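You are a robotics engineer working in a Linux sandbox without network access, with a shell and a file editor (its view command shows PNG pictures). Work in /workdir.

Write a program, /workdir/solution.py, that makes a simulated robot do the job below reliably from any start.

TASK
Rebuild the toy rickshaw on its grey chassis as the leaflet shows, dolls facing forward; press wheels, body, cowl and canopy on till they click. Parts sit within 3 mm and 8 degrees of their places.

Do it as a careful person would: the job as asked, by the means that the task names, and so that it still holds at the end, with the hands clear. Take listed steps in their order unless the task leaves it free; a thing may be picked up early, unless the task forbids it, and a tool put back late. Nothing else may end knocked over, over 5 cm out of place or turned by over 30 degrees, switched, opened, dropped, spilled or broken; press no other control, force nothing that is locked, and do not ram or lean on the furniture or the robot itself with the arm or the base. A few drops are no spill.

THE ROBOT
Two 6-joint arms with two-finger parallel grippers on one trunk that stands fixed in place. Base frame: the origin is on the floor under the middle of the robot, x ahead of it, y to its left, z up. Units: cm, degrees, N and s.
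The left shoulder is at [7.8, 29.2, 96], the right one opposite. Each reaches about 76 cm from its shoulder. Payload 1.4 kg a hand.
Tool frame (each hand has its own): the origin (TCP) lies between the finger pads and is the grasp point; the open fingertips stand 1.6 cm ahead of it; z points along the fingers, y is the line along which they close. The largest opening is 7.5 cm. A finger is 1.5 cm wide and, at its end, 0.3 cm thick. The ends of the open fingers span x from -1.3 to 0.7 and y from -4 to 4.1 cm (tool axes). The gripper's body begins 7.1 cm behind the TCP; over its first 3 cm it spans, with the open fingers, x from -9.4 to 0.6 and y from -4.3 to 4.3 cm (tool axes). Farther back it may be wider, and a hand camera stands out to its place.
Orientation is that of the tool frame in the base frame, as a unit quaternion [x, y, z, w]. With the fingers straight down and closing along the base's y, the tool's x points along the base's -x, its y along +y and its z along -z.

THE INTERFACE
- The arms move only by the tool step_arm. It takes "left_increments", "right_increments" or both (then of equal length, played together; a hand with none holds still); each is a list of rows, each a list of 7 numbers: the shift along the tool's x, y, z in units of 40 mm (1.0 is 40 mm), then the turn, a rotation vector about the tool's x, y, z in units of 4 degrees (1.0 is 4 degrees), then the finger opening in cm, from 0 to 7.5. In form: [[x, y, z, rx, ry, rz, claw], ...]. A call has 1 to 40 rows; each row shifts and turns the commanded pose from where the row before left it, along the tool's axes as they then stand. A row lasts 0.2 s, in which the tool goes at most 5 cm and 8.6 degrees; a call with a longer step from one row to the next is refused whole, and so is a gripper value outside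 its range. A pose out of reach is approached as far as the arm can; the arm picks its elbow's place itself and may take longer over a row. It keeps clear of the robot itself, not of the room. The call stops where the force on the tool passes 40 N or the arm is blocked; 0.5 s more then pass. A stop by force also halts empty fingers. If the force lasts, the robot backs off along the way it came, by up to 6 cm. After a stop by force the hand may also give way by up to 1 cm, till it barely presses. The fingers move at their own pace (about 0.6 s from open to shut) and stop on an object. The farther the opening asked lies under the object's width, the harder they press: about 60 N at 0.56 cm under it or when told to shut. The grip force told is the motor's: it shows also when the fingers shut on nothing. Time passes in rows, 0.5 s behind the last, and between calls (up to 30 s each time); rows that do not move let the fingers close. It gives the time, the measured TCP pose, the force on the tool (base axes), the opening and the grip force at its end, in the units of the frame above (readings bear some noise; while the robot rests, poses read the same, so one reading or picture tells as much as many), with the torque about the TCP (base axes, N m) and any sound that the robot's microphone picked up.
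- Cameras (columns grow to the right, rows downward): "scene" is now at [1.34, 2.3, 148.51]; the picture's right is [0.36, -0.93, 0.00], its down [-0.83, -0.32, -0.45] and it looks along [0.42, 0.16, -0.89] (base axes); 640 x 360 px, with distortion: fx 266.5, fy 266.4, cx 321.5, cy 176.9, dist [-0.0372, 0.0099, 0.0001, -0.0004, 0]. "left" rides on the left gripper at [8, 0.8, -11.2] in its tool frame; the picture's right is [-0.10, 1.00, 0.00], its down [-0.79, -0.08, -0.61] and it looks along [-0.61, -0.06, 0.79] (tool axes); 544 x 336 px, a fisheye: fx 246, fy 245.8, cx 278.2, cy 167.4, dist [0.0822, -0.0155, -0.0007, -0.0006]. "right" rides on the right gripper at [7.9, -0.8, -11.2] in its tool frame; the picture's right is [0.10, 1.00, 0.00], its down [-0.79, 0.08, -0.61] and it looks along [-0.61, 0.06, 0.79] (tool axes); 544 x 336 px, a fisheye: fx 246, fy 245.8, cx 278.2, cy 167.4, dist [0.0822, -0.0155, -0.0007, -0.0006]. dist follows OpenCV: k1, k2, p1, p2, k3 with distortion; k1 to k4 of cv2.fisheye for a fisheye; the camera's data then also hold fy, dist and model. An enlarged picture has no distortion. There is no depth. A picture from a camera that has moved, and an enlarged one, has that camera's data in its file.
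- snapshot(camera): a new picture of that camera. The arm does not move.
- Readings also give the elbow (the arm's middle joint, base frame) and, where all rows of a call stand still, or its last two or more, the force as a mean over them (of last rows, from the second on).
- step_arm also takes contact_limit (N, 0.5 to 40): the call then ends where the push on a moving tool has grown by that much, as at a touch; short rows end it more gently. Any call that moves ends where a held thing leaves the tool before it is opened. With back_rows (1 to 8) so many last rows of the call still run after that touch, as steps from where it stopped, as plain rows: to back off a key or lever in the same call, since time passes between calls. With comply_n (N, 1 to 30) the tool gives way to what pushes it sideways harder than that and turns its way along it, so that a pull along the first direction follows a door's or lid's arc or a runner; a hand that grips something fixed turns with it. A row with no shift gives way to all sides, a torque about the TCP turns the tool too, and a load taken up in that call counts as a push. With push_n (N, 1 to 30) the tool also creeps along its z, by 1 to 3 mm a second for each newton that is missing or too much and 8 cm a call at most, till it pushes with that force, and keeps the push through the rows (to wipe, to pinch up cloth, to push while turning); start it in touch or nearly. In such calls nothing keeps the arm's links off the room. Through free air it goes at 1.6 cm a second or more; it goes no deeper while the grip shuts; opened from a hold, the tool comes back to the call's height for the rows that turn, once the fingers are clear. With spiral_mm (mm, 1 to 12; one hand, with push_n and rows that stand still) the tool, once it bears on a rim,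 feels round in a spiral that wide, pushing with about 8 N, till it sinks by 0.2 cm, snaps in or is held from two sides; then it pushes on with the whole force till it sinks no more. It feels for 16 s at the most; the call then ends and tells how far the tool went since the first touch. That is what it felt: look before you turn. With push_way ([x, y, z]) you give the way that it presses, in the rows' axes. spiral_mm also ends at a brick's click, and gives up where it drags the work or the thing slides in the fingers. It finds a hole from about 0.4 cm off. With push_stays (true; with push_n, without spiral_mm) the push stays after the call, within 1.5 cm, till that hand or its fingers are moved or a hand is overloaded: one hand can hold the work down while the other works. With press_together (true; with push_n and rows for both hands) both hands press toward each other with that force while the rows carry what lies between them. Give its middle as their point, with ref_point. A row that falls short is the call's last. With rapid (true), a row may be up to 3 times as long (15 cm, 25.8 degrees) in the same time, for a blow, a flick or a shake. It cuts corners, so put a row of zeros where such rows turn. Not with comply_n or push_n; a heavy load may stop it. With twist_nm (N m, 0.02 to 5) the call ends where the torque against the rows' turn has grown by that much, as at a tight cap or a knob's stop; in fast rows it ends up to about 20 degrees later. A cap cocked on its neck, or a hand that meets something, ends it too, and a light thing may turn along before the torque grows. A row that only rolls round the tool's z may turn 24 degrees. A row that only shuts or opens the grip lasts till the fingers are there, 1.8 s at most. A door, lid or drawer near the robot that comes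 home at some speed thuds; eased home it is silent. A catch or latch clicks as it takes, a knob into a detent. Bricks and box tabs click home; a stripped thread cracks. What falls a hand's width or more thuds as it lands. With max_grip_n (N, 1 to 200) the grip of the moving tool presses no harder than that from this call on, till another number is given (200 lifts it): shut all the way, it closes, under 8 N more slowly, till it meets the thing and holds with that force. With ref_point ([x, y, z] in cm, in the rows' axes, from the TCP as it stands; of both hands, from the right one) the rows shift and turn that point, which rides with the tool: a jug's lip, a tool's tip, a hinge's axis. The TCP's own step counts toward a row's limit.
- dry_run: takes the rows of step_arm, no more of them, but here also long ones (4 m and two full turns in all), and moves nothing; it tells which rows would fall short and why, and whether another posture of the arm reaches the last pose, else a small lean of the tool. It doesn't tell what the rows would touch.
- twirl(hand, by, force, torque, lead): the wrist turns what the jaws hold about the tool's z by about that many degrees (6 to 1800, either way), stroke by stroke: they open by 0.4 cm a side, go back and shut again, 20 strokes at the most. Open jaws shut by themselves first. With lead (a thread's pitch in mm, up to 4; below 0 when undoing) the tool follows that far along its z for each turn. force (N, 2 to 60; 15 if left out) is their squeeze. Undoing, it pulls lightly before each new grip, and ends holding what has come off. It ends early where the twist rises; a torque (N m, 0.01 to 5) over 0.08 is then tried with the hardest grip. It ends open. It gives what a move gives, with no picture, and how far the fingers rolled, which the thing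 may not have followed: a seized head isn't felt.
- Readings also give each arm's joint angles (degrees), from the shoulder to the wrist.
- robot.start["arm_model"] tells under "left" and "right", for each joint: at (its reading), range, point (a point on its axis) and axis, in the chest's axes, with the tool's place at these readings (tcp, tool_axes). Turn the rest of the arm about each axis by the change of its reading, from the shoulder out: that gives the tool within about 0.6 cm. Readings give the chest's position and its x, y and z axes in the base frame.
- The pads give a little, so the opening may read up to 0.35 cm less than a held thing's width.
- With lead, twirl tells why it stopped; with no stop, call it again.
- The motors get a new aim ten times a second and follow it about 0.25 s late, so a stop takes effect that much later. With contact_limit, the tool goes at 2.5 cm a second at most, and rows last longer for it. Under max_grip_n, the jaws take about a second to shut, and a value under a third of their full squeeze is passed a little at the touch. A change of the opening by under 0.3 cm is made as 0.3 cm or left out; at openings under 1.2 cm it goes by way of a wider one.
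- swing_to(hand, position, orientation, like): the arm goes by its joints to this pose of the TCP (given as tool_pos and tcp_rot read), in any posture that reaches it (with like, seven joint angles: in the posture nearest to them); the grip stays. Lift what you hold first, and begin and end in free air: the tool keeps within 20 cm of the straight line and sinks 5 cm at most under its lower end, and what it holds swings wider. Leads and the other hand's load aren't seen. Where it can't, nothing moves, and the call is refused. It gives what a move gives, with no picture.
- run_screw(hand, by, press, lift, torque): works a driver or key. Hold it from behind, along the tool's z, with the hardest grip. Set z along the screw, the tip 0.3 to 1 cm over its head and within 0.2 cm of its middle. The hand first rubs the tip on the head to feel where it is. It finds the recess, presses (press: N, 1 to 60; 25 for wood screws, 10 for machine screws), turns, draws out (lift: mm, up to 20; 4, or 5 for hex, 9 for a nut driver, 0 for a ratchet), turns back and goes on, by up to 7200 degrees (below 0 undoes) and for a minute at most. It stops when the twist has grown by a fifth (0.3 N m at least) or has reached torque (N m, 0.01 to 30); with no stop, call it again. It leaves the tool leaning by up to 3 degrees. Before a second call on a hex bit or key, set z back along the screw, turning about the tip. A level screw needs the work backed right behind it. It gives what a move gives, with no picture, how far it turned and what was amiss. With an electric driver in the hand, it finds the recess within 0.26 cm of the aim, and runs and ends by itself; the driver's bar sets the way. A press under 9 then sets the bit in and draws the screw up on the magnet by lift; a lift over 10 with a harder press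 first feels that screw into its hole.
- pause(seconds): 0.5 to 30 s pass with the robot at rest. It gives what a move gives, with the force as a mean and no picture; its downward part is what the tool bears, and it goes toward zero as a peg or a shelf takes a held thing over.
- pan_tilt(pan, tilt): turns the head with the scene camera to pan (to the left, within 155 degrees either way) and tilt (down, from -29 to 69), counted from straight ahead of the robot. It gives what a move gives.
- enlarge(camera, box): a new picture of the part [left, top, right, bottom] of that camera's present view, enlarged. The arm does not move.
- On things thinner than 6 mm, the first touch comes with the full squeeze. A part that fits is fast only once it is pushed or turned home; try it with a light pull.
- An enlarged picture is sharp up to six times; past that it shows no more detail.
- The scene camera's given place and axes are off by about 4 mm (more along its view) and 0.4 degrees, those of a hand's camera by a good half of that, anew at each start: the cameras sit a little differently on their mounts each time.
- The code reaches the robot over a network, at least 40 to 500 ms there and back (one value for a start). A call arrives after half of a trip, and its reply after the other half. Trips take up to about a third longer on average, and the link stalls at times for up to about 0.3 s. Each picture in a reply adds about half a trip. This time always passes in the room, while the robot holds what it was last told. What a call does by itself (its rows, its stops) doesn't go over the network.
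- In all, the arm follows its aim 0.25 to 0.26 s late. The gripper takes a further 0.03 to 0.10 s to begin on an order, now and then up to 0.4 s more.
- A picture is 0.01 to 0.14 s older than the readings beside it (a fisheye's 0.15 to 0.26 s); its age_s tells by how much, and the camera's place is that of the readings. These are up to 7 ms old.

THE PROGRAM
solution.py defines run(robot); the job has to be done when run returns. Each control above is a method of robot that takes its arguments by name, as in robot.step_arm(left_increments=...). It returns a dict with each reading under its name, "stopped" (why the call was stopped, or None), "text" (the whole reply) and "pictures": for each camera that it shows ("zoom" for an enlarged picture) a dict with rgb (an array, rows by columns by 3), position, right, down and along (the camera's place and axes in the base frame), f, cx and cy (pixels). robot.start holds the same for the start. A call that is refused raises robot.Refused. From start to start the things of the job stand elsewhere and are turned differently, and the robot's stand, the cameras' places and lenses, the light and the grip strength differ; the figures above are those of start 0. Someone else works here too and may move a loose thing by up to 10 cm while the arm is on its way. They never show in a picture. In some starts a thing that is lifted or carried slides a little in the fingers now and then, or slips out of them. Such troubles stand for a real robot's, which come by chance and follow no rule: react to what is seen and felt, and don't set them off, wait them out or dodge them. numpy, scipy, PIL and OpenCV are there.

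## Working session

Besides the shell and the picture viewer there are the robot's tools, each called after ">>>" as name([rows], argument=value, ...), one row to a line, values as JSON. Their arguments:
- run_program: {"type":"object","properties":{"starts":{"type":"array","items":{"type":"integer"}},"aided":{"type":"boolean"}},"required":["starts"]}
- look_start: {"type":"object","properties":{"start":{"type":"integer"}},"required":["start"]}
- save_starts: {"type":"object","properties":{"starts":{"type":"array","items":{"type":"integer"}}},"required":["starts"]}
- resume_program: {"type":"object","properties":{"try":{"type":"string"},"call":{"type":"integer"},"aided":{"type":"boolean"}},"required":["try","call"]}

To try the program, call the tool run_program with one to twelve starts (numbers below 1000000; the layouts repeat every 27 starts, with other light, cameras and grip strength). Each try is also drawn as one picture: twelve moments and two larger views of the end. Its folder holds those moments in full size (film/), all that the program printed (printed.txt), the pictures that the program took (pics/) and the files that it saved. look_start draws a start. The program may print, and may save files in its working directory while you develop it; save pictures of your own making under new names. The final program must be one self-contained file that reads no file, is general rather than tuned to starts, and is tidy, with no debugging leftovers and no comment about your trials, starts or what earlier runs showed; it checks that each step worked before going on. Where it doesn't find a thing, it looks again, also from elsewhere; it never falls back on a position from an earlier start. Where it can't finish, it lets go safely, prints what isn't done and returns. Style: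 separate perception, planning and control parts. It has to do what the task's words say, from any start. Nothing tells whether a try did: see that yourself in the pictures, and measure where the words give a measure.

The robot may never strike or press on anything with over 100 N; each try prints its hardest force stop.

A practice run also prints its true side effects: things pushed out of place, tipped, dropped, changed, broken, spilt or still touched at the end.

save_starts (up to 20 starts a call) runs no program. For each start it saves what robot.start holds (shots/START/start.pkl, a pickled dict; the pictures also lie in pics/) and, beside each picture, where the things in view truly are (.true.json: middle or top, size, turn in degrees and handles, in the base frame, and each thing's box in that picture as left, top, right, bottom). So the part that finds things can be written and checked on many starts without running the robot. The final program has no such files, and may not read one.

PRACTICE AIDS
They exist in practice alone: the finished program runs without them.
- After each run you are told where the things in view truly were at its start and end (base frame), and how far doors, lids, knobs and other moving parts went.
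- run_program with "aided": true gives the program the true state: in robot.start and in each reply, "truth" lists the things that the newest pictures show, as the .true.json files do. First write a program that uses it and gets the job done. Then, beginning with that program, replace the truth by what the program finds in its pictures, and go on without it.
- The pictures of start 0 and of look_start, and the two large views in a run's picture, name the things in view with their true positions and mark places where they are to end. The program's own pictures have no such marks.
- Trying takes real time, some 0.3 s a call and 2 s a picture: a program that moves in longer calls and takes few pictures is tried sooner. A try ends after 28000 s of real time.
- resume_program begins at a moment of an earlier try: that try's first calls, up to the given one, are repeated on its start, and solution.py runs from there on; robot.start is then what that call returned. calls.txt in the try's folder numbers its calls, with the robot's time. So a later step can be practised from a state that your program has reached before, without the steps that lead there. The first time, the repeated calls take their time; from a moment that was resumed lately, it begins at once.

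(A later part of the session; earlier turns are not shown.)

```bash
cd /workdir; cat src/plan.py
```

```text
import functools
from collections import namedtuple
import numpy as np
from scipy.spatial import cKDTree
from scipy.spatial.distance import cdist
from geo import *
from parts import *


def _hand_spheres():
    """Spheres (x, y, z, radius) in the tool frame that stand for the shut hand, and how each moves as it opens."""
    sections, rows = np.array(FINGER_SECTIONS)[::-1], []
    for z in (1.48, 1.25, 0.95, 0.6, 0.2, -0.25, -0.8, -1.4, -2.1, -2.9, -3.8, -4.8, -5.9):
        xf, a, b, xb, c, d = (np.interp(z, sections[:, 0], column) for column in sections.T[1:])
        for s in np.linspace(0, 1, 4 if z > 0.9 else 6):
            inner, outer = a + s * (c - a), b + s * (d - b)
            radius = (outer - inner) / 2
            x = xf - 0.7 * radius + s * (xb - xf + 1.4 * radius)
            rows += [(x, side * (inner + radius), z, radius - 0.03 * min(z, 0), side / 2) for side in (-1, 1)]
    rows += [(x, y, -7.9, 1.9, 0) for x in np.linspace(-8.2, -0.5, 4) for y in np.linspace(-4.2, 4.2, 5)]
    rows += [(x, 0, -12.2, 1.5, 0) for x in (0, 2, 4, 6)]
    rows = np.array([*rows, (8.75, 0, -12.2, 3.0, 0), (-4.4, 0, -12.5, 4.0, 0), (-4.4, 0, -17, 5.0, 0)])
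    return rows[:, :4], np.outer(rows[:, 4], (0, 1, 0, 0))


HAND, OPENING = _hand_spheres()
SIGHT_LINE = np.linspace((1.2, 0, -0.4, 0.25), (6.4, 0, -8.7, 0.25), 10)  # from the fingertips to the hand's camera
FINGERTIP = np.array([0.25, 0, 1.52])


def moved(t, spheres):
    points = apply(t, spheres[..., :3])
    return np.concatenate([points, np.broadcast_to(spheres[..., 3:], (*points.shape[:-1], 1))], -1)


def hand_spheres(tools, width):
    return moved(tools, HAND + np.multiply.outer(width, OPENING))


def arm_spheres(hand, tools, joints, width, load=None):
    """Spheres in the room for an arm with its hand and the spheres that ride in it."""
    axes = hand.chain.forward(joints)[1]
    links = np.stack([axes[..., a, :] + s * (axes[..., a + 1, :] - axes[..., a, :])
                      for a in (1, 2) for s in (0.25, 0.5, 0.75, 1)], -2)
    links = np.concatenate([links, np.full_like(links[..., :1], 5.5)], -1)
    return np.concatenate([hand_spheres(tools, width), links, *([] if load is None else [moved(tools, load)])], -2)


def lowest(spheres):
    return (spheres[..., 2] - spheres[..., 3]).min(-1)


def gap_between(spheres, others):
    """The gap between each of some sets of spheres and one other set."""
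    flat = spheres.reshape(-1, 4)
    gaps = np.full(len(flat), 9.0)
    low, high = others[:, :3].min(0) - 13, others[:, :3].max(0) + 13
    near = np.all((flat[:, :3] > low) & (flat[:, :3] < high), 1)
    gaps[near] = (cdist(flat[near, :3], others[:, :3]) - others[:, 3]).min(1) - flat[near, 3]
    return gaps.reshape(spheres.shape[:-1]).min(-1)


def in_batches(function, tools, widths):
    widths = np.broadcast_to(widths, len(tools))
    return np.concatenate([[], *(function(tools[i:i + 100], widths[i:i + 100]) for i in range(0, len(tools), 100))])


def penalty(room, ample, least):
    """The cost of having so much room: none if it is ample, endless under the least."""
    return np.where(room < least, np.inf, 4 * np.clip((ample - room) / (ample - least), 0, 1) ** 2)


def reach_cost(hand, tools, *others):
    """How awkward it is for a hand to reach tool poses, and with each the poses that go with it."""
    return penalty(np.min([hand.solve(t)[1] for t in (tools, *others)], 0), 20, 3)


class Room:
    """What a hand has to keep clear of, as things stand now; with `alone`, the other arm is thought away."""

    def __init__(self, hand, ignore=(), alone=False):
        rig, mate = hand.rig, hand.rig.other(hand)
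        self.hand, self.level = hand, rig.level
        self.placed = [(thing.shape, thing.pose) for thing in rig.things if thing.found and thing not in ignore
                       and thing.holder is not hand and not (alone and thing.holder)]
        self.placed += [(BASE_PLATE, np.eye(4)), (MAST, np.eye(4)), *rig.fences]
        self.mate = None if alone else arm_spheres(mate, mate.tool.pose, mate.joints, mate.width)
        self.load = hand.load_spheres()

    def gaps(self, tools, width, load=None, table=True):
        """The least clearance of the arm at each pose, up to 2 cm."""
        return self.clearances(tools, width, load, table).min(0)

    def clearances(self, tools, width, load=None, table=True):
        """How far the arm is at each pose from the things, and from the other arm."""
        spheres = arm_spheres(self.hand, tools, self.hand.solve(tools)[0], width, load)
        flat = spheres[..., :3].reshape(-1, 3)
        low, high = flat.min(0), flat.max(0)
        gaps = [shape.gap(t, spheres) for shape, t in self.placed
                if norm(apply(t, shape.middle) - np.clip(apply(t, shape.middle), low, high)) < shape.reach + 7]
        gaps.append(np.minimum(lowest(spheres) - self.level + (0 if table else 0.7), 2))
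        return np.array([np.min(gaps, 0), gaps[-1] + 9 if self.mate is None else gap_between(spheres, self.mate)])

    def crowding(self, costs, tools, widths):
        """Adds to the finite costs of grasping at tool poses what the nearness of things costs."""
        costs, open_ = costs.copy(), np.flatnonzero(np.isfinite(costs))
        gaps = functools.partial(self.gaps, table=False)
        tight = in_batches(gaps, tools[open_], widths[open_] + TIGHT)
        spare, roomy = tight.copy(), (tight > 0.02) & (tight < 1)
        spare[roomy] = np.minimum(tight[roomy], in_batches(gaps, tools[open_[roomy]], widths[open_[roomy]] + SPARE))
        costs[open_] += np.minimum(penalty(spare, 0.7, 0.02), 3 + penalty(tight, 0.7, -0.03)) + 3 * self.is_blind(tools[open_])
        return costs

    def is_blind(self, tools):
        """At which poses something stands between the camera and the fingertips."""
        return np.any([shape.gap(t, moved(tools, SIGHT_LINE), 0.1) < 0 for shape, t in self.placed], 0)

    def opening(self, tool, width):
        """How wide the fingers may open about something of this width."""
        return min(7.5, width + np.clip(SPARE + 2 * self.gaps(tool, width + SPARE, table=False) - 0.4, TIGHT, SPARE))

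    def route(self, goal, width, berth=None, margin=1.5):
        """Poses that lead to `goal` by a margin clear of everything, and by a berth of the other arm; or None."""
        hand, berth = self.hand, berth or self.hand.rig.berth
        start, (end, leeway) = hand.joints, hand.solve(goal)
        if leeway < 0:
            return None
        ends = hand.chain.pose(np.array([start, end]))
        tight, low = self.clearances(ends, width, self.load), self.heights(ends, width)
        for vias in self._detours(start, end):
            corners = [start, *vias, end]
            poses = hand.chain.pose(np.vstack([np.linspace(a, b, 2 + int(np.abs(b - a) @ [1, 1, 0.8, 0.5, 0.4, 0.3] / 3))[1:]
                                               for a, b in zip(corners, corners[1:])]))
            away = cdist(poses[:, :3, 3], ends[:, :3, 3]) + angle_between(poses[:, None], ends) / 20
            needs = np.minimum([[margin], [berth]], np.min(tight[:, None] - 0.1 + 0.2 * away, 2))
            cruising = np.minimum(5, np.min(low - 2 + 0.5 * cdist(poses[:, :2, 3], ends[:, :2, 3]), 1))
            if np.all(self.heights(poses, width) > cruising) and all(
                    np.all(self.clearances(poses[::stride], width, self.load) >= needs[:, ::stride]) for stride in (6, 1)):
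                return [*poses[:-1], goal]
        return None

    def way_out(self, width):
        """Poses that lead by small steps to where there is more room; none if there is enough here."""
        steps, way = np.stack(np.meshgrid(*[(0, -0.7, 0.7)] * 3), -1).reshape(-1, 3), [self.hand.tool.pose]
        for _ in range(10):
            tools = pose(steps) @ way[-1]
            room = [1, 0.5] @ np.minimum(self.clearances(tools, width, self.load), [[1.6], [4]])
            best = np.argmax(room - 0.02 * norm(steps) - 9 * (self.hand.solve(tools)[1] < 1))
            if best == 0:
                break
            way.append(tools[best])
        return way[1:]

    def heights(self, tools, width):
        """How far the hand and its load are over the table."""
        spheres = [hand_spheres(tools, width), *([] if self.load is None else [moved(tools, self.load)])]
        return lowest(np.concatenate(spheres, -2)) - self.level

    def raised(self, joints, height):
        """Joint angles with the tool higher up, and nearer to the shoulder where it has to be."""
        t = self.hand.chain.pose(joints)
        inward = unit((self.hand.chain.base - t[:3, 3]) * [1, 1, 0])
        found, leeway = self.hand.solve(pose(np.outer([0, 2, 5, 9, 14], inward) + height * UP) @ t)
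        return found[np.argmax(leeway > 1)] if leeway.max() > 1 else joints

    def drawn_back(self, joints, distance):
        found, leeway = self.hand.solve(self.hand.chain.pose(joints) @ shift(z=-distance))
        return found if leeway > 1 else joints

    def _detours(self, start, end):
        yield []
        for way in (3, 7, 14):
            for aside in (self.raised, self.drawn_back):
                first, last = aside(start, way), aside(end, way)
                yield from ([first], [last], [first, last])
        random = np.random.default_rng(0)
        for _ in range(80):
            first, last = (random.choice([self.raised, self.drawn_back])(q, random.uniform(2, 14)) for q in (start, end))
            middle = first + (last - first) * random.uniform(0, 1, 6) + random.normal(0, 1, 6) * [15, 0, 0, 0, 10, 20]
            middle = self.raised(middle + [0, -random.uniform(0, 30), 0, 0, 0, 0], random.uniform(0, 8))
            if self.hand.chain.leeway(middle) > 2:
                yield [first, middle, last]


Grasps = namedtuple("Grasps", "pose width cost")  # tool poses in a thing's frame, with what belongs to each
SPARE, TIGHT = 1.0, 0.45  # by how much the fingers open wider than what they take, with room and without
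PAD_GIVE = 0.09  # by how much the opening reads less than what is gripped
PAD_POINTS = [(0.25, 1.34, 5.0), (0.27, 1.22, 2.0), (-0.1, 1.22, 2.5), (0, 1.05, 1.0), (-0.12, 0.62, 0.3), (-0.25, 0.17, 0.0)]


@functools.lru_cache(maxsize=32)
def grasps_of(shape):
    """Every way to close the fingers on a shape's pinches without touching it elsewhere."""
    poses, widths, costs = [], [], []
    for middle, axis, width, cost in shape.pinches:
        for sign in (1, -1):
            closing = sign * direction(axis)
            first = pose(middle, frame_along(-UP if abs(closing[2]) < 0.5 else (1, 0, 0), closing))
            for x, z, shallowness in PAD_POINTS:
                poses += list(first @ turn("y", np.arange(0, 360, 9)) @ shift(-x, 0, -z))
                widths += [width] * 40
                costs += [cost + shallowness] * 40
    poses, widths, costs = np.array(poses), np.array(widths), np.array(costs)
    free = in_batches(lambda tools, width: shape.gap(np.eye(4), hand_spheres(tools, width + 0.4)), poses, widths) > 0.05
    return Grasps(poses[free], widths[free], costs[free])


def present_grasp(thing):
    """The grasp in which a thing is held. It can be kept, but not be taken anew."""
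    return Grasps(inv(thing.local)[None], np.array([thing.holder.width + PAD_GIVE]), np.array([np.inf]))


def lean(tools):
    """By how many degrees tools point away from straight down."""
    return angle_to(tools[..., :3, 2], -UP)


def visit_costs(hand, shape, grasps, places):
    """For each place and grasp, how awkward it is to have the hand there. At all places the shape lies alike."""
    support = apply(places[0], shape.corners)[:, 2].min()
    least = np.where(np.isfinite(grasps.cost), 0.04, -0.15)
    clear = np.flatnonzero(lowest(hand_spheres(places[0] @ grasps.pose, grasps.width + SPARE)) > support + least)
    costs = np.full((len(places), len(grasps.pose)), np.inf)
    for row, place in zip(costs, places):
        tools = place @ grasps.pose[clear]
        row[clear] = reach_cost(hand, tools, tools @ shift(z=-3), shift(z=2.5) @ tools) + (lean(tools) / 40) ** 2
    return costs


Step = namedtuple("Step", "kind hand grasp width place")


class Ways:
    """Finds the cheapest chain of takes, puts and handovers that ends in a grasp fit for a purpose.
    `purpose(hand, grasps)` gives each grasp's cost for it. A state is a hand together with a grasp."""

    PUT, PASS = 6.0, 16.0

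    def __init__(self, rig, thing, purpose, hands):
        self.rig, self.thing, self.hands = rig, thing, hands
        self.spin, self.holder = thing.free_spin(), thing.holder
        self.grasps = grasps_of(thing.shape)._replace(pose=self.spin @ grasps_of(thing.shape).pose)
        if self.holder:
            self.grasps = Grasps(*map(np.concatenate, zip(self.grasps, present_grasp(thing))))
        self.count = len(self.grasps.pose)
        self.grip_costs = np.concatenate([self.grasps.cost + thing.misses(hand, self.grasps.pose) for hand in hands])
        self.end_costs = np.concatenate([purpose(hand, self.grasps) for hand in hands])
        self.rooms = [Room(hand, thing.members, alone=True) for hand in hands]
        self.places, self.place_costs, self.visits = np.zeros((0, 4, 4)), np.zeros(0), np.zeros((0, len(self.grip_costs)))
        self.handy, self.passes, self.checked = [], None, set()
        if self.holder:
            self.start = np.full(len(self.grip_costs), np.inf)
            self.start[(hands.index(self.holder) + 1) * self.count - 1] = 0
        else:
            self.start = self._crowded(thing.pose, self._visits(thing.pose[None])[0]) + self.grip_costs

    def next_step(self):
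        """What to do now; None if there is no way."""
        for widen, good_enough in ((None, self.PUT + 3), (self._add_places, self.PASS + 12), (self._add_passes, np.inf)):
            if widen:
                widen()
            cost, states, vias = self._cheapest()
            while cost < good_enough and not self._confirm(states, vias):
                cost, states, vias = self._cheapest()
            if cost < good_enough:
                self.cost, self.plan = cost, (states, vias)
                if not self.holder or not vias:
                    return self._step("keep" if self.holder else "take", states[0])
                if vias[0] >= 0:
                    return self._step("put", states[0], self.places[vias[0]])
                return self._step("pass", states[1], self._meeting(*states[:2]))
        return None

    def _step(self, kind, state, place=None):
        hand, grasp = divmod(state, self.count)
        return Step(kind, self.hands[hand], self.grasps.pose[grasp], self.grasps.width[grasp], place)

    def _visits(self, places):
        return np.hstack([visit_costs(hand, self.thing.shape, self.grasps, places) for hand in self.hands])

    def _crowded(self, place, costs):
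        return np.concatenate([room.crowding(part, place @ self.grasps.pose, self.grasps.width)
                               for room, part in zip(self.rooms, costs.reshape(len(self.hands), -1))])

    def _add_places(self):
        for rest, steadiness in self.thing.shape.rests:
            places, costs = free_places(self.rig, self.thing, rest @ inv(self.spin)) if steadiness >= 8 else ([], [])
            if len(places):
                self.places, self.visits = np.r_[self.places, places], np.r_[self.visits, self._visits(places)]
                self.place_costs = np.r_[self.place_costs, costs + self.PUT + penalty(steadiness, 18, 8) / 2]

    def _add_passes(self):
        if len(self.hands) == 2:
            firm = np.flatnonzero(self.grasps.cost < 3.5)
            self.handy = np.union1d(np.random.default_rng(0).permutation(firm)[:500], [self.count - 1])
            along = self.grasps.pose[self.handy, :3, 2]
            self.passes = np.where(along @ along.T < 0.3, self.PASS, np.inf)

    def _cheapest(self):
        """The cost, the states, and between them the places (-1 for a handover) of the best way, as far as known."""
        costs, trail, best, everyone = self.start, [], (np.inf, [], []), np.arange(len(self.start))
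        for _ in range(4):
            states, vias = [int(np.argmin(costs + self.end_costs))], []
            if (costs + self.end_costs)[states[0]] < best[0]:
                cost = (costs + self.end_costs)[states[0]]
                for before, via in trail[::-1]:
                    states, vias = [int(before[states[0]]), *states], [int(via[states[0]]), *vias]
                best = cost, states, vias
            if not len(self.places) or costs.min() + self.PUT >= best[0]:
                break
            putting = self.visits + costs
            taking = self.visits + (putting.min(1) + self.place_costs)[:, None]
            via = taking.argmin(0)
            before, reached = putting.argmin(1)[via], taking[via, everyone]
            for giver in range(2 if len(self.handy) else 0):
                givers, takers = self.handy + giver * self.count, self.handy + (1 - giver) * self.count
                passing = self.passes + costs[givers, None]
                better = passing.min(0) < reached[takers]
                takers = takers[better]
                reached[takers], before[takers], via[takers] = passing.min(0)[better], givers[passing.argmin(0)[better]], -1
            costs = reached + self.grip_costs
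            trail.append((before, via))
        return best

    def _confirm(self, states, vias):
        """Looks closer at the first leg that was only thought to be free; tells whether all of them were known."""
        for giver, taker, via in zip(states, states[1:], vias):
            if via >= 0:
                if via not in self.checked:
                    self.checked.add(via)
                    self.visits[via] = self._crowded(self.places[via], self.visits[via])
                    return False
                continue
            pair = np.searchsorted(self.handy, [giver % self.count, taker % self.count])
            for grasp in pair:
                if (grasp,) not in self.checked:
                    self.checked.add((grasp,))
                    open_ = np.flatnonzero(np.isfinite(self.passes[grasp]))
                    poses, widths, _ = (column[self.handy] for column in self.grasps)
                    gaps = gripper(round(widths[grasp] + 0.4, 1)).gap(poses[grasp], hand_spheres(poses[open_], widths[open_] + 0.5))
                    self.passes[grasp, open_] = self.passes[open_, grasp] = self.PASS + 2 * penalty(gaps, 0.9, 0.15)
                    return False
            if self._meeting(giver, taker) is None:
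                self.passes[tuple(pair)] = np.inf
                return False
        return True

    def _meeting(self, *states):
        middle = pose(self.thing.shape.middle)
        sides = [(step.hand, inv(middle) @ step.grasp, step.width + SPARE) for step in (self._step(None, s) for s in states)]
        found = meeting(self.rig, *sides, 180, self.thing.shape.reach)
        return None if found is None else found[1] @ inv(middle)


def meeting(rig, first, second, slant, reach):
    """A place over the table where two hands can work on one thing, and its cost. Each side is a hand, its tool's
    pose in the frame that is sought, and its opening. That frame's z slants by so many degrees at most."""
    random, count = np.random.default_rng(0), 12000
    turns = turn("z", random.uniform(0, 360, count))
    turns = turns @ turn("x", np.degrees(np.arccos(random.uniform(np.cos(np.radians(slant)), 1, count))))
    turns = turns @ turn("z", random.uniform(0, 360, count))
    offsets = random.uniform((-4, -10, 3), (12, 10, 24), (count, 3))
    frames = pose(rig.site[:3, 3] + offsets) @ turns
    costs = offsets[:, 2] / 4 + norm(offsets[:, :2]) / 8 + 2 * (angle_to(frames[:, :3, 2], UP) / slant) ** 2
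    for hand, tool, _ in (first, second):
        frames, costs = frames[np.isfinite(costs)], costs[np.isfinite(costs)]
        costs = costs + 2 * penalty(np.min([hand.solve(frames @ tool @ shift(z=z))[1] for z in (0, -4)], 0), 25, 7)
    order = np.argsort(costs)[:min(120, np.isfinite(costs).sum())]
    ball = np.array([[0, 0, 0, reach]])
    for batch in (order[start:start + 15] for start in range(0, len(order), 15)):
        gaps = [Room(hand, alone=True).gaps(frames[batch] @ tool, width, moved(inv(tool), ball)) for hand, tool, width in (first, second)]
        for index in batch[np.min(gaps, 0) > 1.8]:
            arms = [arm_spheres(hand, frames[index] @ tool, hand.solve(frames[index] @ tool)[0], width)
                    for hand, tool, width in (first, second)]
            if min(gap_between(a[a[:, 3] > 1.4], b) for a, b in (arms, arms[::-1])) > 0.8:
                return costs[index], frames[index]
    return None


SIGHTS = np.array([turn("z", azimuth) @ turn("y", 90 + dip) for dip in (12, 24, 36, 50, 65, 85)
                   for azimuth in range(0, 360, 15 if dip < 60 else 40)])


def viewpoints(hand, point, wish, distances, room, berth):
    """Free poses of the tool from which its camera sees a point past the fingers, the best first.
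    `wish(directions)` tells what each direction of sight costs; the later distances cost more."""
    sights, axes = SIGHTS[:, :3, 2], (SIGHTS @ (turn("z", np.arange(0, 360, 24)) @ turn("y", 21))[:, None])[..., :3, :3]
    tools = pose(point - np.multiply.outer(distances, sights)[:, None] - axes @ hand.camera.local[:3, 3], axes)
    joints, leeway = hand.solve(tools)
    costs = wish(sights) + penalty(leeway, 15, 3) + np.abs(joints - hand.joints) @ [1, 1, 0.7, 0.5, 0.5, 0.3] / 80
    costs += penalty(tools[..., 0, 3] - hand.chain.base[0], 20, 10)
    costs, tools = (costs + 1.2 * np.arange(len(distances))[:, None, None]).ravel(), tools.reshape(-1, 4, 4)
    order = np.argsort(costs)[:min(4000, np.isfinite(costs).sum())]
    for batch in (order[start:start + 40] for start in range(0, len(order), 40)):
        yield from tools[batch[np.all(room.clearances(tools[batch], hand.width, room.load).T > (1.7, berth), 1)]]


def hidden(points, sights, placed):
    """For each direction of sight, the share of some points that shapes at their poses would hide."""
    lines = points[:, None] - np.multiply.outer(np.arange(1.0, 14, 0.7), sights).transpose(1, 0, 2)[:, None]
    lines = np.concatenate([lines, np.full_like(lines[..., :1], 0.2)], -1)
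    return np.mean(np.min([np.ones(lines.shape[:2]), *(shape.gap(t, lines, 0.1) for shape, t in placed)], 0) < 0, 1)


def likeliest_aim(misses):
    """By how much a seat most likely lies beside where it is seen, given the places at which a part has missed it."""
    spots = np.stack(np.meshgrid(*[np.linspace(-0.4, 0.4, 33)] * 2), -1).reshape(-1, 2)
    hits = np.exp(-(cdist(spots, np.vstack([spots, *misses])) / 0.13) ** 2)
    odds = np.exp(-0.5 * (norm(spots) / 0.15) ** 2) * np.prod(1 - 0.85 * hits[:, len(spots):], 1)
    return spots[np.argmax(odds @ hits[:, :len(spots)])]


GROUND = np.stack(np.meshgrid(np.arange(14.0, 100), np.arange(-65.0, 95), indexing="ij"), -1)


def on_ground(chart, points):
    """Looks points up in a chart that has a value for each point of the ground."""
    cells = np.clip(np.rint(points[..., :2] - GROUND[0, 0]).astype(int), 0, np.array(chart.shape) - 1)
    return chart[cells[..., 0], cells[..., 1]]


def free_room(rig, ignore):
    """Charts of how far the table's edge or the nearest thing is, and of where a tray is."""
    points, room, on_tray = np.dstack([GROUND, np.full(rig.ground.shape, rig.level)]), rig.ground, np.zeros(rig.ground.shape, bool)
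    for thing in rig.things:
        if thing.found and not thing.holder and thing not in ignore:
            if thing.shape.reach < 15:
                gaps = cKDTree(apply(thing.pose, thing.shape.skin[:, :3])[:, :2]).query(GROUND)[0] - 0.5
            else:
                beyond = (np.abs(apply(inv(thing.pose), points) - thing.shape.middle) - (thing.shape.high - thing.shape.middle))[..., :2]
                gaps = norm(np.maximum(beyond, 0))
                if thing.shape is TRAY:
                    on_tray |= gaps == 0
                    gaps = np.maximum(gaps, -beyond.max(-1) - 0.8)
            room = np.minimum(room, gaps)
    return room, on_tray


def distances_out(rig, points):
    """How far points lie from each arm's base, along the table."""
    return np.array([norm((points - hand.chain.base)[..., :2]) for hand in rig.hands])


def free_frames(rig, thing, size, trays):
    """Level frames on the table or a tray, by spot and heading, and the room about a footprint of this half size."""
    room, on_tray = free_room(rig, thing.members)
    spots = GROUND[(room > size.min() + 1) & (trays | ~on_tray)]
    spots = np.column_stack([spots, rig.level + TRAY_FLOOR * on_ground(on_tray, spots)])
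    spots = spots[distances_out(rig, spots).min(0) < 56]
    frames = pose(spots)[:, None] @ turn("z", np.arange(0, 360, 20))
    footprint = np.stack(np.meshgrid(*(np.linspace(-s, s, int(s / 1.3) + 2) for s in size), 0), -1).reshape(-1, 3)
    return frames, on_ground(room, apply(frames, footprint)).min(-1)


def free_places(rig, thing, rest):
    """Where a thing can be laid in a rest, and the costs: for each heading, a place for both hands and one for each."""
    frames, room = free_frames(rig, thing, np.abs(apply(rest, thing.shape.corners)[:, :2]).max(0), True)
    stretch = np.maximum(np.abs(distances_out(rig, frames[..., :3, 3]) - 40) - 4, 0) / 3
    costs = penalty(room, 5, 1.2) + norm((frames - rig.site)[..., :3, 3]) / 30
    best = np.zeros(costs.shape, bool)
    for each in (*stretch, stretch.max(0)) if len(frames) else ():
        best[(costs + each).argmin(0), np.arange(costs.shape[1])] = True
    best &= np.isfinite(costs)
    return frames[best] @ rest, costs[best]


def dropping_spot(hand, thing):
    """The handiest pose of the tool that has the fingertips on the table, with room for a thing all round; or None."""
    frames, room = free_frames(hand.rig, thing, np.full(2, thing.shape.reach), False)
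    tools = (frames @ turn("y", 180) @ shift(*-FINGERTIP)).reshape(-1, 4, 4)
    costs = penalty(room.ravel(), 8, -2) + reach_cost(hand, tools, shift(z=2 * thing.shape.reach) @ tools) + apart(tools, hand.tool.pose) / 20
    return tools[costs.argmin()] if np.isfinite(costs).any() else None


def sites(rig, chassis):
    """Level poses on the bare table for the middle of the vehicle, some for each heading, and their costs."""
    frames, room = free_frames(rig, chassis, np.array([8.2, 3.7]), False)
    distances = distances_out(rig, frames[..., :3, 3])
    costs = 2 * penalty(room, 7, 1.5) + (np.maximum(distances - 46, 0) + np.maximum(34 - distances, 0)).sum(0) / 2
    best = np.isfinite(costs) & (np.argsort(np.argsort(costs, 0), 0) < 8)
    return frames[best], costs[best]


def lying_odds(rig, lost, ground, placed):
    """How likely it is for each point of the ground that one of some lost things lies there."""
    odds = (0.05 if 0 < len(lost) < 3 else 0.6) * (rig.ground > -2) * (distances_out(rig, ground).min(0) < 58)
    for thing in lost:
        if thing.parent is not None:
            odds += 2 * np.exp(-0.5 * (norm(ground - thing.middle * [1, 1, 0] - rig.level * UP) / 9) ** 2)
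    balls = np.dstack([ground, np.zeros(odds.shape)])[:, :, None]
    for shape, t in placed:
        odds += (shape is TRAY) * np.all(np.abs(apply(inv(t), ground)[..., :2]) < TRAY.high[:2] + 5, -1)
    for shape, t in placed:
        odds *= shape.gap(t, balls) > 0
    return odds


def bounds(rig, points, brinks):
    """From points that are known to be over the table, and its front edge if that was seen: a chart of how far inside
    its edge each point of the ground is at least, and fences before what may stand beside and behind."""
    frame = max(brinks, key=lambda brink: -apply(inv(brink), points.mean(0))[0], default=np.eye(4))
    low, high = (function(apply(inv(frame), points)[:, :2], 0) for function in (np.min, np.max))
    low[0] = min(low[0], 2.5) if brinks else low[0]
    ground = (GROUND - frame[:2, 3]) @ frame[:2, :2]
    left, right, back = max(points[:, 1].max() + 9, 58), min(points[:, 1].min() - 9, -58), points[:, 0].max() + 12
    fences = [shift(y=left) @ turn("z", 90), shift(y=right) @ turn("z", -90), shift(back, 0, -68)]
    return np.minimum(ground - low, high - ground).min(-1) + 1.5, [(WALL, rig.table.pose @ fence) for fence in fences]
```

```bash
cd /workdir; cat exp/harness.py; cat /tmp/off.py; cat /tmp/sub.py; cat exp/lg.sh
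```

```text
"""dev only: logging, checkpoints and truth-based stand-ins around the job"""
import sys,pickle,os,time,re,traceback
os.environ['OMP_NUM_THREADS']='1'; os.environ['OPENBLAS_NUM_THREADS']='1'
sys.path.insert(0,'/workdir/src'); sys.path.insert(0,'/workdir/exp')
import job as J, eyes as E, steps as S, rig as R
from job import *
from fake import inform,layout,NAMES,true_pose
np.set_printoptions(precision=2,suppress=True,linewidth=200)
F={}; NOW={'cap':1e9}
def say(*a):
    if 'log' not in F: F['log']=open('log.txt','a')
    print(*a,file=F['log'],flush=True)
def tw(t): x=pose_twist(t); return np.r_[x[:3],np.degrees(x[3:])]
def start_no(): return int(re.search(r'start(\d+)',os.getcwd())[1])
def N(): return NOW['robot'].n
class Enough(BaseException): pass
class Counting:
    def __init__(s,robot,n=0): s.r=robot; s.start=robot.start; s.n=n; s.Refused=robot.Refused; s.truth=None; NOW['robot']=s
    def __getattr__(s,k):
        if k.startswith('__'): raise AttributeError(k)
        def f(**a):
            if s.n>=NOW['cap']: raise Enough()
            r=recorded(s.n+1,k) if s.n<NOW.get('upto',0) else getattr(s.r,k)(**a); s.n+=1; s.last=r
            if r.get('pictures'):
                s.truth=r.get('truth'); seen=NOW.setdefault('seen',{})
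                for t in s.truth or []:
                    for key in [q for q in seen if q[0]==t['name'] and ('wheel' not in q[0] or norm(np.subtract(q[1],t['centre']))<2)]: del seen[key]
                    seen[t['name'],tuple(t['centre'])]=t
            with open('raw.pkl','ab') as g: pickle.dump((s.n,k,a,{x:v for x,v in r.items() if x not in('pictures','truth','arm_model')}),g)
            if 'out of reach' in r.get('text',''): say('   SHORT',s.n,r['text'][r['text'].index('out of reach'):][:200].split('\n')[0])
            if r.get('stopped'): say('   STOP',s.n,r['stopped'][:150])
            if any(not np.any(v) for q,v in r.items() if 'allow a turn' in q): say('   SHORT',s.n,'cramped')
            if k=='pause': say('   PAUSE',s.n)
            if r.get('heard'): say('   SOUND',s.n,r['heard'])
            return r
        return f
def recorded(n,k):
    import json,glob,cv2
    R=NOW['raws']; assert R[n][0]==k,(n,k,R[n][0]); r=dict(R[n][2])
    if k in('enlarge','snapshot'):
        order=[q for q in sorted(R) if R[q][0] in('enlarge','snapshot')]
        f=[f for f in sorted(glob.glob(NOW['from']+'/pics/*.png'),key=lambda f:int(f.split('/')[-1].split('_')[0])) if not f.split('/')[-1].startswith('000')]
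        f=f[len(f)-len(order):][order.index(n)]; d=json.load(open(f[:-3]+'json')); d['rgb']=cv2.imread(f)[...,::-1].copy()
        r['pictures']={'zoom' if k=='enlarge' else R[n][1]['camera']:d}
    return r
def truth_of(th):
    T=[t for t in NOW['robot'].truth or [] if NAMES.get(t['name'])==th.name]
    return min(T,key=lambda t:norm(t['centre']-th.middle)) if T else None
def name_of(rig,th): return getattr(th,'name',None) or 'tool_'+[h.side for h in rig.hands if h.tool is th][0]
def wrapm(cls,k,before=None,after=None):
    g=getattr(cls,k)
    def f(self,*a,**kw):
        if before: before(self,*a,**kw)
        r=g(self,*a,**kw)
        if after: after(self,r,*a,**kw)
        return r
    setattr(cls,k,f)
HOMES=dict(seat=(8.89,0,2.8),bench=(1.9,0,4.12),handlebar=(11.11,0,4.35),driver=(8.89,0,5.23),passenger=(2.28,0,5.44),canopy=(6.33,0,7.1),suitcase=(4.58,0,10.31))
def true_offsets():
    T={NAMES.get(t['name']):t for t in NOW['robot'].truth or []}; c=T.get('chassis')
    if not c or c['tilt']>10: return ''
    M=inv(true_pose(c,CHASSIS)); out=[]
    for n,home in HOMES.items():
        if n in T:
            e=apply(M,np.array(T[n]['centre']))-home; y=wrap(T[n]['yaw']-c['yaw'],360/PARTS[n].alike)
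            if norm(e)<8: out.append(n[:3]+(f' {e.round(1)}' if norm(e)>.19 else '')+f' y{y:.0f}'+(f" t{T[n]['tilt']:.0f}" if T[n]['tilt']>1 else ''))
    return ' '.join(out)
def note(rig,hand,things,pic):
    v=inv(hand.camera.pose)
    d=dict(n=pic.n,side=hand.side,camera=hand.camera.pose,things=[rig.scenery.index(t) for t in things if t in rig.scenery],placed=[(name_of(rig,t),v@t.pose) for t in rig.scenery],widths={h.side:h.width for h in rig.hands},merged=list(NOW['job'].merged),truth=NOW['robot'].truth,guess=NOW.pop('guess',None))
    with open('views.pkl','ab') as f: pickle.dump(d,f)
def instrument():
    fit0=Eyes.fit
    def fit(self,*a,**k): r=fit0(self,*a,**k); NOW.setdefault('fits',[]).append(r); return r
    Eyes.fit=fit
    take0=Eyes.take_in
    def take_in(self,picture,hand,th,*a,**k):
        NOW['fits']=[]; m=pose(th.shape.middle); before=inv(hand.camera.pose)@th.pose@m
        NOW.setdefault('guess',{})[name_of(self.rig,th)]=(before@inv(m),self.rig.belief.doubt(hand.camera,th))
        r=take0(self,picture,hand,th,*a,**k); fs=NOW['fits']
        say(f'    see {N()} {hand.side[0]} {name_of(self.rig,th)}','' if r else 'hidden' if r is None else 'MISSED','ag',*[f'{f.agreement:.2f}' for f in fs],f'ext {fs[0].extent:.0f} sur {fs[0].surprise:.1f}' if fs else '',tw(inv(before)@inv(hand.camera.pose)@th.pose@m))
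        return r
    Eyes.take_in=take_in
    for k in('take','put','hand_over'):
        wrapm(Worker,k,before=lambda s,th,st,k=k:say(' ',k,N(),th.name,st.hand.side,'w',round(st.width,2),'at',apply(st.grasp,(0,0,1.52)),'z',st.grasp[:3,2],'x',st.grasp[:3,0],'' if st.place is None else st.place[:3,3]))
    wrapm(Hand,'grip',after=lambda h,r,w,**k:say('    grip',N(),h.side,round(w,2),'->',h.width,h.rig.reply[h.side+'_gripper_force'],h.force))
    wrapm(Worker,'view',after=lambda s,r,h,*a,**k:say('    view',N(),h.side,r,h.camera.pose[:3,3]))
    wrapm(Hand,'creep',after=lambda h,r,goal,*a,**k:r or say('    BLOCKED',N(),h.side,tw(inv(goal)@h.tool.pose),h.force))
    def pushing(s,h,g,seat,*a): NOW['push']=(h,g,seat,h.force); say('    push',N(),h.load and h.load.name,'off',tw(inv(seat.pose)@h.tool.pose@inv(g)))
    wrapm(Worker,'push_home',before=pushing,after=lambda s,r,th,seat,*a:(NOW.pop('push'),say('    pushed',N(),r)))
    def drove(rig,r,*a,**k):
        if 'push' in NOW:
            h,g,seat,f0=NOW['push']
            say('      ',N(),tw(inv(seat.pose)@h.tool.pose@inv(g)),'F',(h.force-f0)@seat.pose[:3,:3])
    wrapm(Rig,'drive',after=drove)
    wrapm(Job,'merge',before=lambda s,th,seat:s.merged.append((th.name,seat.local)))
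    def settled(s,th,seat):
        a,b=truth_of(th),truth_of(s.chassis); say('  SEATED',N(),th.name,'seen',tw(inv(seat.pose)@th.pose),'truth',a and (a['centre'],a['yaw'],a['tilt']),b and (b['centre'],b['yaw'],b['tilt']),
          'rel',apply(inv(true_pose(b,CHASSIS)),true_pose(a,th.shape)[:3,3]) if a and b and b['tilt']<3 else '')
    wrapm(Job,'merge',before=settled)
    cs=Job.check_seats
    def check_seats(s,*ths,**k):
        try: return cs(s,*ths,**k)
        finally:
            say('  SEATS',N(),*[f"{n[:3]} {'LOST ' if not p.found else ''}{s.seat_of(n).offset(p)[0]:.2f}/{s.seat_of(n).offset(p)[1]:.0f}" for n,p in s.parts.items() if n!='chassis' and p in s.rig.things and isinstance(p.parent,Thing)],'TRUE',true_offsets())
    Job.check_seats=check_seats
    v0=Eyes.verify
    def verify(s,views,th,play):
        NOW['fits']=[]; log=NOW['vfits']=[]; r=v0(s,views,th,play); say('    verify',N(),th.name,'MISSED' if r is False else r,*[f'{f.agreement:.2f}/{f.extent:.0f}' for f in log[:2*len(views)]]); return r
    Eyes.verify=verify
    wrapm(Eyes,'fit',after=lambda s,r,*a,**k:NOW.setdefault('vfits',[]).append(r))
    wrapm(Eyes,'take_in',before=lambda *a:len(NOW.get('vfits',[]))>50 and NOW['vfits'].clear(),after=lambda s,r,pic,hand,th:note(s.rig,hand,[th],pic))
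    wrapm(Eyes,'find_swung',after=lambda s,r,pic,th:say('    SWUNG',N(),th.name,r))
    wrapm(Worker,'look_at_seat',after=lambda s,r,h,th,seat:th.name=='canopy' and say('    CANOPY',N(),tw(inv(seat.pose)@th.pose),true_offsets()))
    for k in('let_down','get_free','make_way'): wrapm(Worker,k,before=lambda s,x,*a,k=k:say('   ',k,N(),getattr(x,'side',None) or x.name))
    hp=Hand.picture
    def picture(h,*a): r=hp(h,*a); r.n=N(); return r
    Hand.picture=picture
    def attempt(s,label,*a): save(s,label.replace(' ','_'))
    wrapm(Job,'attempt',before=attempt)
    import scout as C
    wrapm(C.Finder,'__init__',after=lambda s,r,eyes,hand,p:(say('  LOOK',N(),hand.side,p,'cpu',round(time.process_time())),NOW.update(finder=s,look=(N(),NOW['robot'].truth))))
    wrapm(C.Finder,'go_through',after=lambda s,r:say('   lost',*[t.name for t in s.rig.things if not t.found],'level',round(s.rig.level,2)) or keep(s))
    def keep(s):
        v=inv(s.hand.camera.pose)
        with open('looks.pkl','ab') as f: pickle.dump(dict(n=NOW['look'][0],truth=NOW['look'][1],camera=s.hand.camera.pose,table=v@s.rig.table.pose,placed=[(name_of(s.rig,t),v@t.pose) for t in s.rig.scenery]),f)
    wrapm(C.Finder,'enter',after=lambda s,r,th,*a:say('    FOUND',N(),th.name,th.middle,'z',th.pose[:3,2]))
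    wrapm(C.Finder,'recognise',before=lambda s,th,*a:NOW.update(sought=th.name))
    wrapm(C.Overview,'traces',after=lambda s,r,sh,*a:say('    trace','tray' if sh is TRAY else 'leaflet',*[f'{m:.2f}' for m,_ in r]))
    import spot as P
    bf=P.best_fit
    def best_fit(*a): r=bf(*a); NOW['proofs'].append(r); return r
    P.best_fit=best_fit
    wrapm(C.Overview,'proof',before=lambda *a:NOW.update(proofs=[]),after=lambda s,r,pic,sh,g,*a:say('    proof',N(),NOW['sought'],('OK' if r.sure else 'UNSURE') if r else 'no',*[f'{100*m:.0f}/{100*f.agreement:.0f}' for (m,_),f in zip(g,NOW['proofs'])],f"ext {NOW['proofs'][0].extent/sh.reach:.1f}",hit(g[0][1],sh,pic)))
    def hit(t,sh,pic):
        p=apply(NOW['finder'].hand.camera.pose@t,sh.middle)
        return 'TRUE' if any(NAMES.get(x['name'])==NOW['sought'] and norm(p-x['centre'])<3.5 for x in NOW.get('seen',{}).values()) else p.round()
    wrapm(C.Scout,'search',after=lambda s,r,*a:compare(s.rig))
    wrapm(C.Scout,'face',after=lambda s,r,*a:compare(s.rig))
    bd=C.bounds
    def bounds(rig,points,brinks): say('  BRINKS',*[f'{apply(b,(0,10-b[1,3],0))[0]:.1f}/{heading(b[:3,0]):.1f}' for b in brinks]); return bd(rig,points,brinks)
    C.bounds=bounds
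    J.print=lambda *a:say('PRINT',N(),*a)
def compare(rig):
    pairs=[]
    for th in rig.things:
        T=[t for t in NOW.get('seen',{}).values() if NAMES.get(t['name'])==th.name or th.name in('tray','leaflet') and th.name in t['name']]
        if th.found and T and not th.holder: pairs.append((th,min(T,key=lambda t:norm(t['centre']-th.middle))))
    good=[(apply(th.pose,PARTS.get(th.name,th.shape).middle),np.array(t['centre'])) for th,t in pairs if th.shape.pinches]
    if len(good)<3: return
    a,b=np.array(good).transpose(1,0,2); w=np.ones(len(a))
    for _ in range(8):
        ca,cb=np.average(a,0,w),np.average(b,0,w); ang=np.angle(np.sum(w*((b-cb)@[1,1j,0])*np.conj((a-ca)@[1,1j,0])),deg=True); M=pose(cb)@turn('z',ang)@pose(-ca); w=1/(.1+norm(apply(M,a)-b))**2
    out=[]
    for th,t in pairs:
        P=M@th.pose; e=apply(P,PARTS.get(th.name,th.shape).middle)-t['centre']; y=wrap(heading(P[:3,0])-t['yaw']-90*(th.name=='leaflet'),360/(th.shape.alike or 360000)); tl=angle_to(P[:3,2],UP)-t['tilt']
        if t['tilt']>60: y=0
        if th.name=='leaflet': e[2]=0
        if norm(e)>.45 or abs(y)>2.5 or abs(tl)>2: out.append(f'{th.name} {e.round(1)} y{y:.0f} t{tl:.0f};')
    say('  COMPARE',N(),'map',(cb-ca).round(1),round(ang,1),*out,'LOST',*[t.name for t in rig.things if not t.found])
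def survey_only(robot):
    import cv2; cv2.setNumThreads(1)
    instrument(); job=NOW['job']=Job(Counting(robot)); job.merged=[]
    try:
        job.look_around(); save(job,'surveyed')
        for n in('driver','passenger'): job.scout.face(job.parts[n])
    except Exception: say(traceback.format_exc())
    say('END',N(),job.rig.reply['clock'],round(time.process_time()))
def save(job,tag):
    r=job.rig.robot; job.rig.robot=None; job.n=r.n; reply=job.rig.reply; job.rig.reply={k:v for k,v in reply.items() if k!='pictures'}
    pickle.dump(job,open(f'state_{r.n}.pkl','wb')); job.rig.robot=r; job.rig.reply=reply; say('CHECKPOINT',tag,'call',r.n,'clock',reply['clock'],'cpu',round(time.process_time()))
def shape_of(name,merged=()):
    sh={**PARTS,'wheel':WHEEL,'white':TRAY,'cream':TRAY,'tray':TRAY,'leaflet':LEAFLET,'block':BLOCK}[name]
    if name=='chassis':
        for n,local in merged: sh=sh.joined(shape_of(n),local)
    return sh
def restore(robot,path):
    job=pickle.load(open(path,'rb')); job.rig.robot=Counting(robot,job.n); NOW['job']=job
    job.rig.__dict__.setdefault('cramps',0)
    for h in job.rig.hands: h.tool.__dict__.setdefault('lag',0.)
    for t in job.rig.things: t.shape=shape_of(t.name,job.merged)
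    return job
def cheat():
    def survey(self):
        inform(NOW['job'],layout(start_no()%27))
    def find(self,th):
        rig=self.rig; W=NOW['job'].worker
        for h in sorted(rig.hands,key=lambda h:h.load is not None):
            W.view(h,th.middle*[1,1,0]+rig.level*UP,lambda s:3*(1+s[:,2]),(30,36)); h.picture(); t=truth_of(th)
            if t:
                say('  CHEAT find',t); th.place(rig.table,inv(rig.table.pose)@true_pose(t,PARTS.get(th.name,WHEEL)),spread(.3,4)); th.found=True; return
        raise Trouble('not found')
    Scout.survey,Scout.find=survey,find
def main(robot,aided=False,state=None,cap=900,upto=0):
    NOW['cap']=cap
    if upto: NOW.update(upto=upto,raws=raws(os.path.dirname(state))); NOW['from']=os.path.dirname(state)
    import cv2; cv2.setNumThreads(1)
    instrument()
    if aided: cheat()
    if state: job=restore(robot,state)
    else: job=NOW['job']=Job(Counting(robot)); job.merged=[]
    try: job.run()
    except Enough: say('PRINT',N(),'ENOUGH')
    except Exception: say(traceback.format_exc()); raise
    say('END',N(),job.rig.reply['clock'],round(time.process_time()))
def raws(run):
    out={}
    with open(run+'/raw.pkl','rb') as f:
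        while True:
            try: n,k,a,r=pickle.load(f); out[n]=(k,a,r)
            except EOFError: return out
import sys; sys.path.insert(0,'/workdir/exp')
from harness import *
class Dummy:
    start=None; Refused=Exception
def load(r,n): return restore(Dummy(),f"/workdir/runs/{r.replace('_','_start')}/state_{n}.pkl")
def sub(f,*pairs):
    s=open(f).read()
    for a,b in pairs:
        assert s.count(a)==1,(f,a,s.count(a)); s=s.replace(a,b)
    open(f,'w').write(s)
def between(f,a,b,new):
    s=open(f).read(); i=s.index(a); j=s.index(b,i) if b else len(s); open(f,'w').write(s[:i]+new+s[j:])
# lg.sh RUN_START [from to]  summary, or the full log between two calls
f=/workdir/runs/${1/_/_start}/log.txt
if [ -z "$2" ]; then echo "== $1"; grep -E "CHECKPOINT|PRINT|STOP|SOUND|MISSED|BLOCKED|SHORT|Error|END|CHEAT|  put |hand_over|pushed.*False" $f | sed -E 's/CHECKPOINT/CP/; s/ clock.*//; s/ +/ /g; s/ at \[.*//; s/ ag .*//; s/Trying to [^:]*://; s/PRINT/!!/' | cut -c1-${W:-70} | awk '{printf "%s%s",($1=="CP"?"\n":" |"),$0}' | cut -c1-${L:-600}; echo
else awk -v a=$2 -v b=$3 '{for(i=1;i<=NF&&i<5;i++) if($i ~ /^[0-9]+$/){n=$i;break}; if(n>=a&&n<=b) print}' $f | sed -E 's/ +/ /g; s/\[ /[/g; s/ \]/]/g' | cut -c1-${W:-170}; fi
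```

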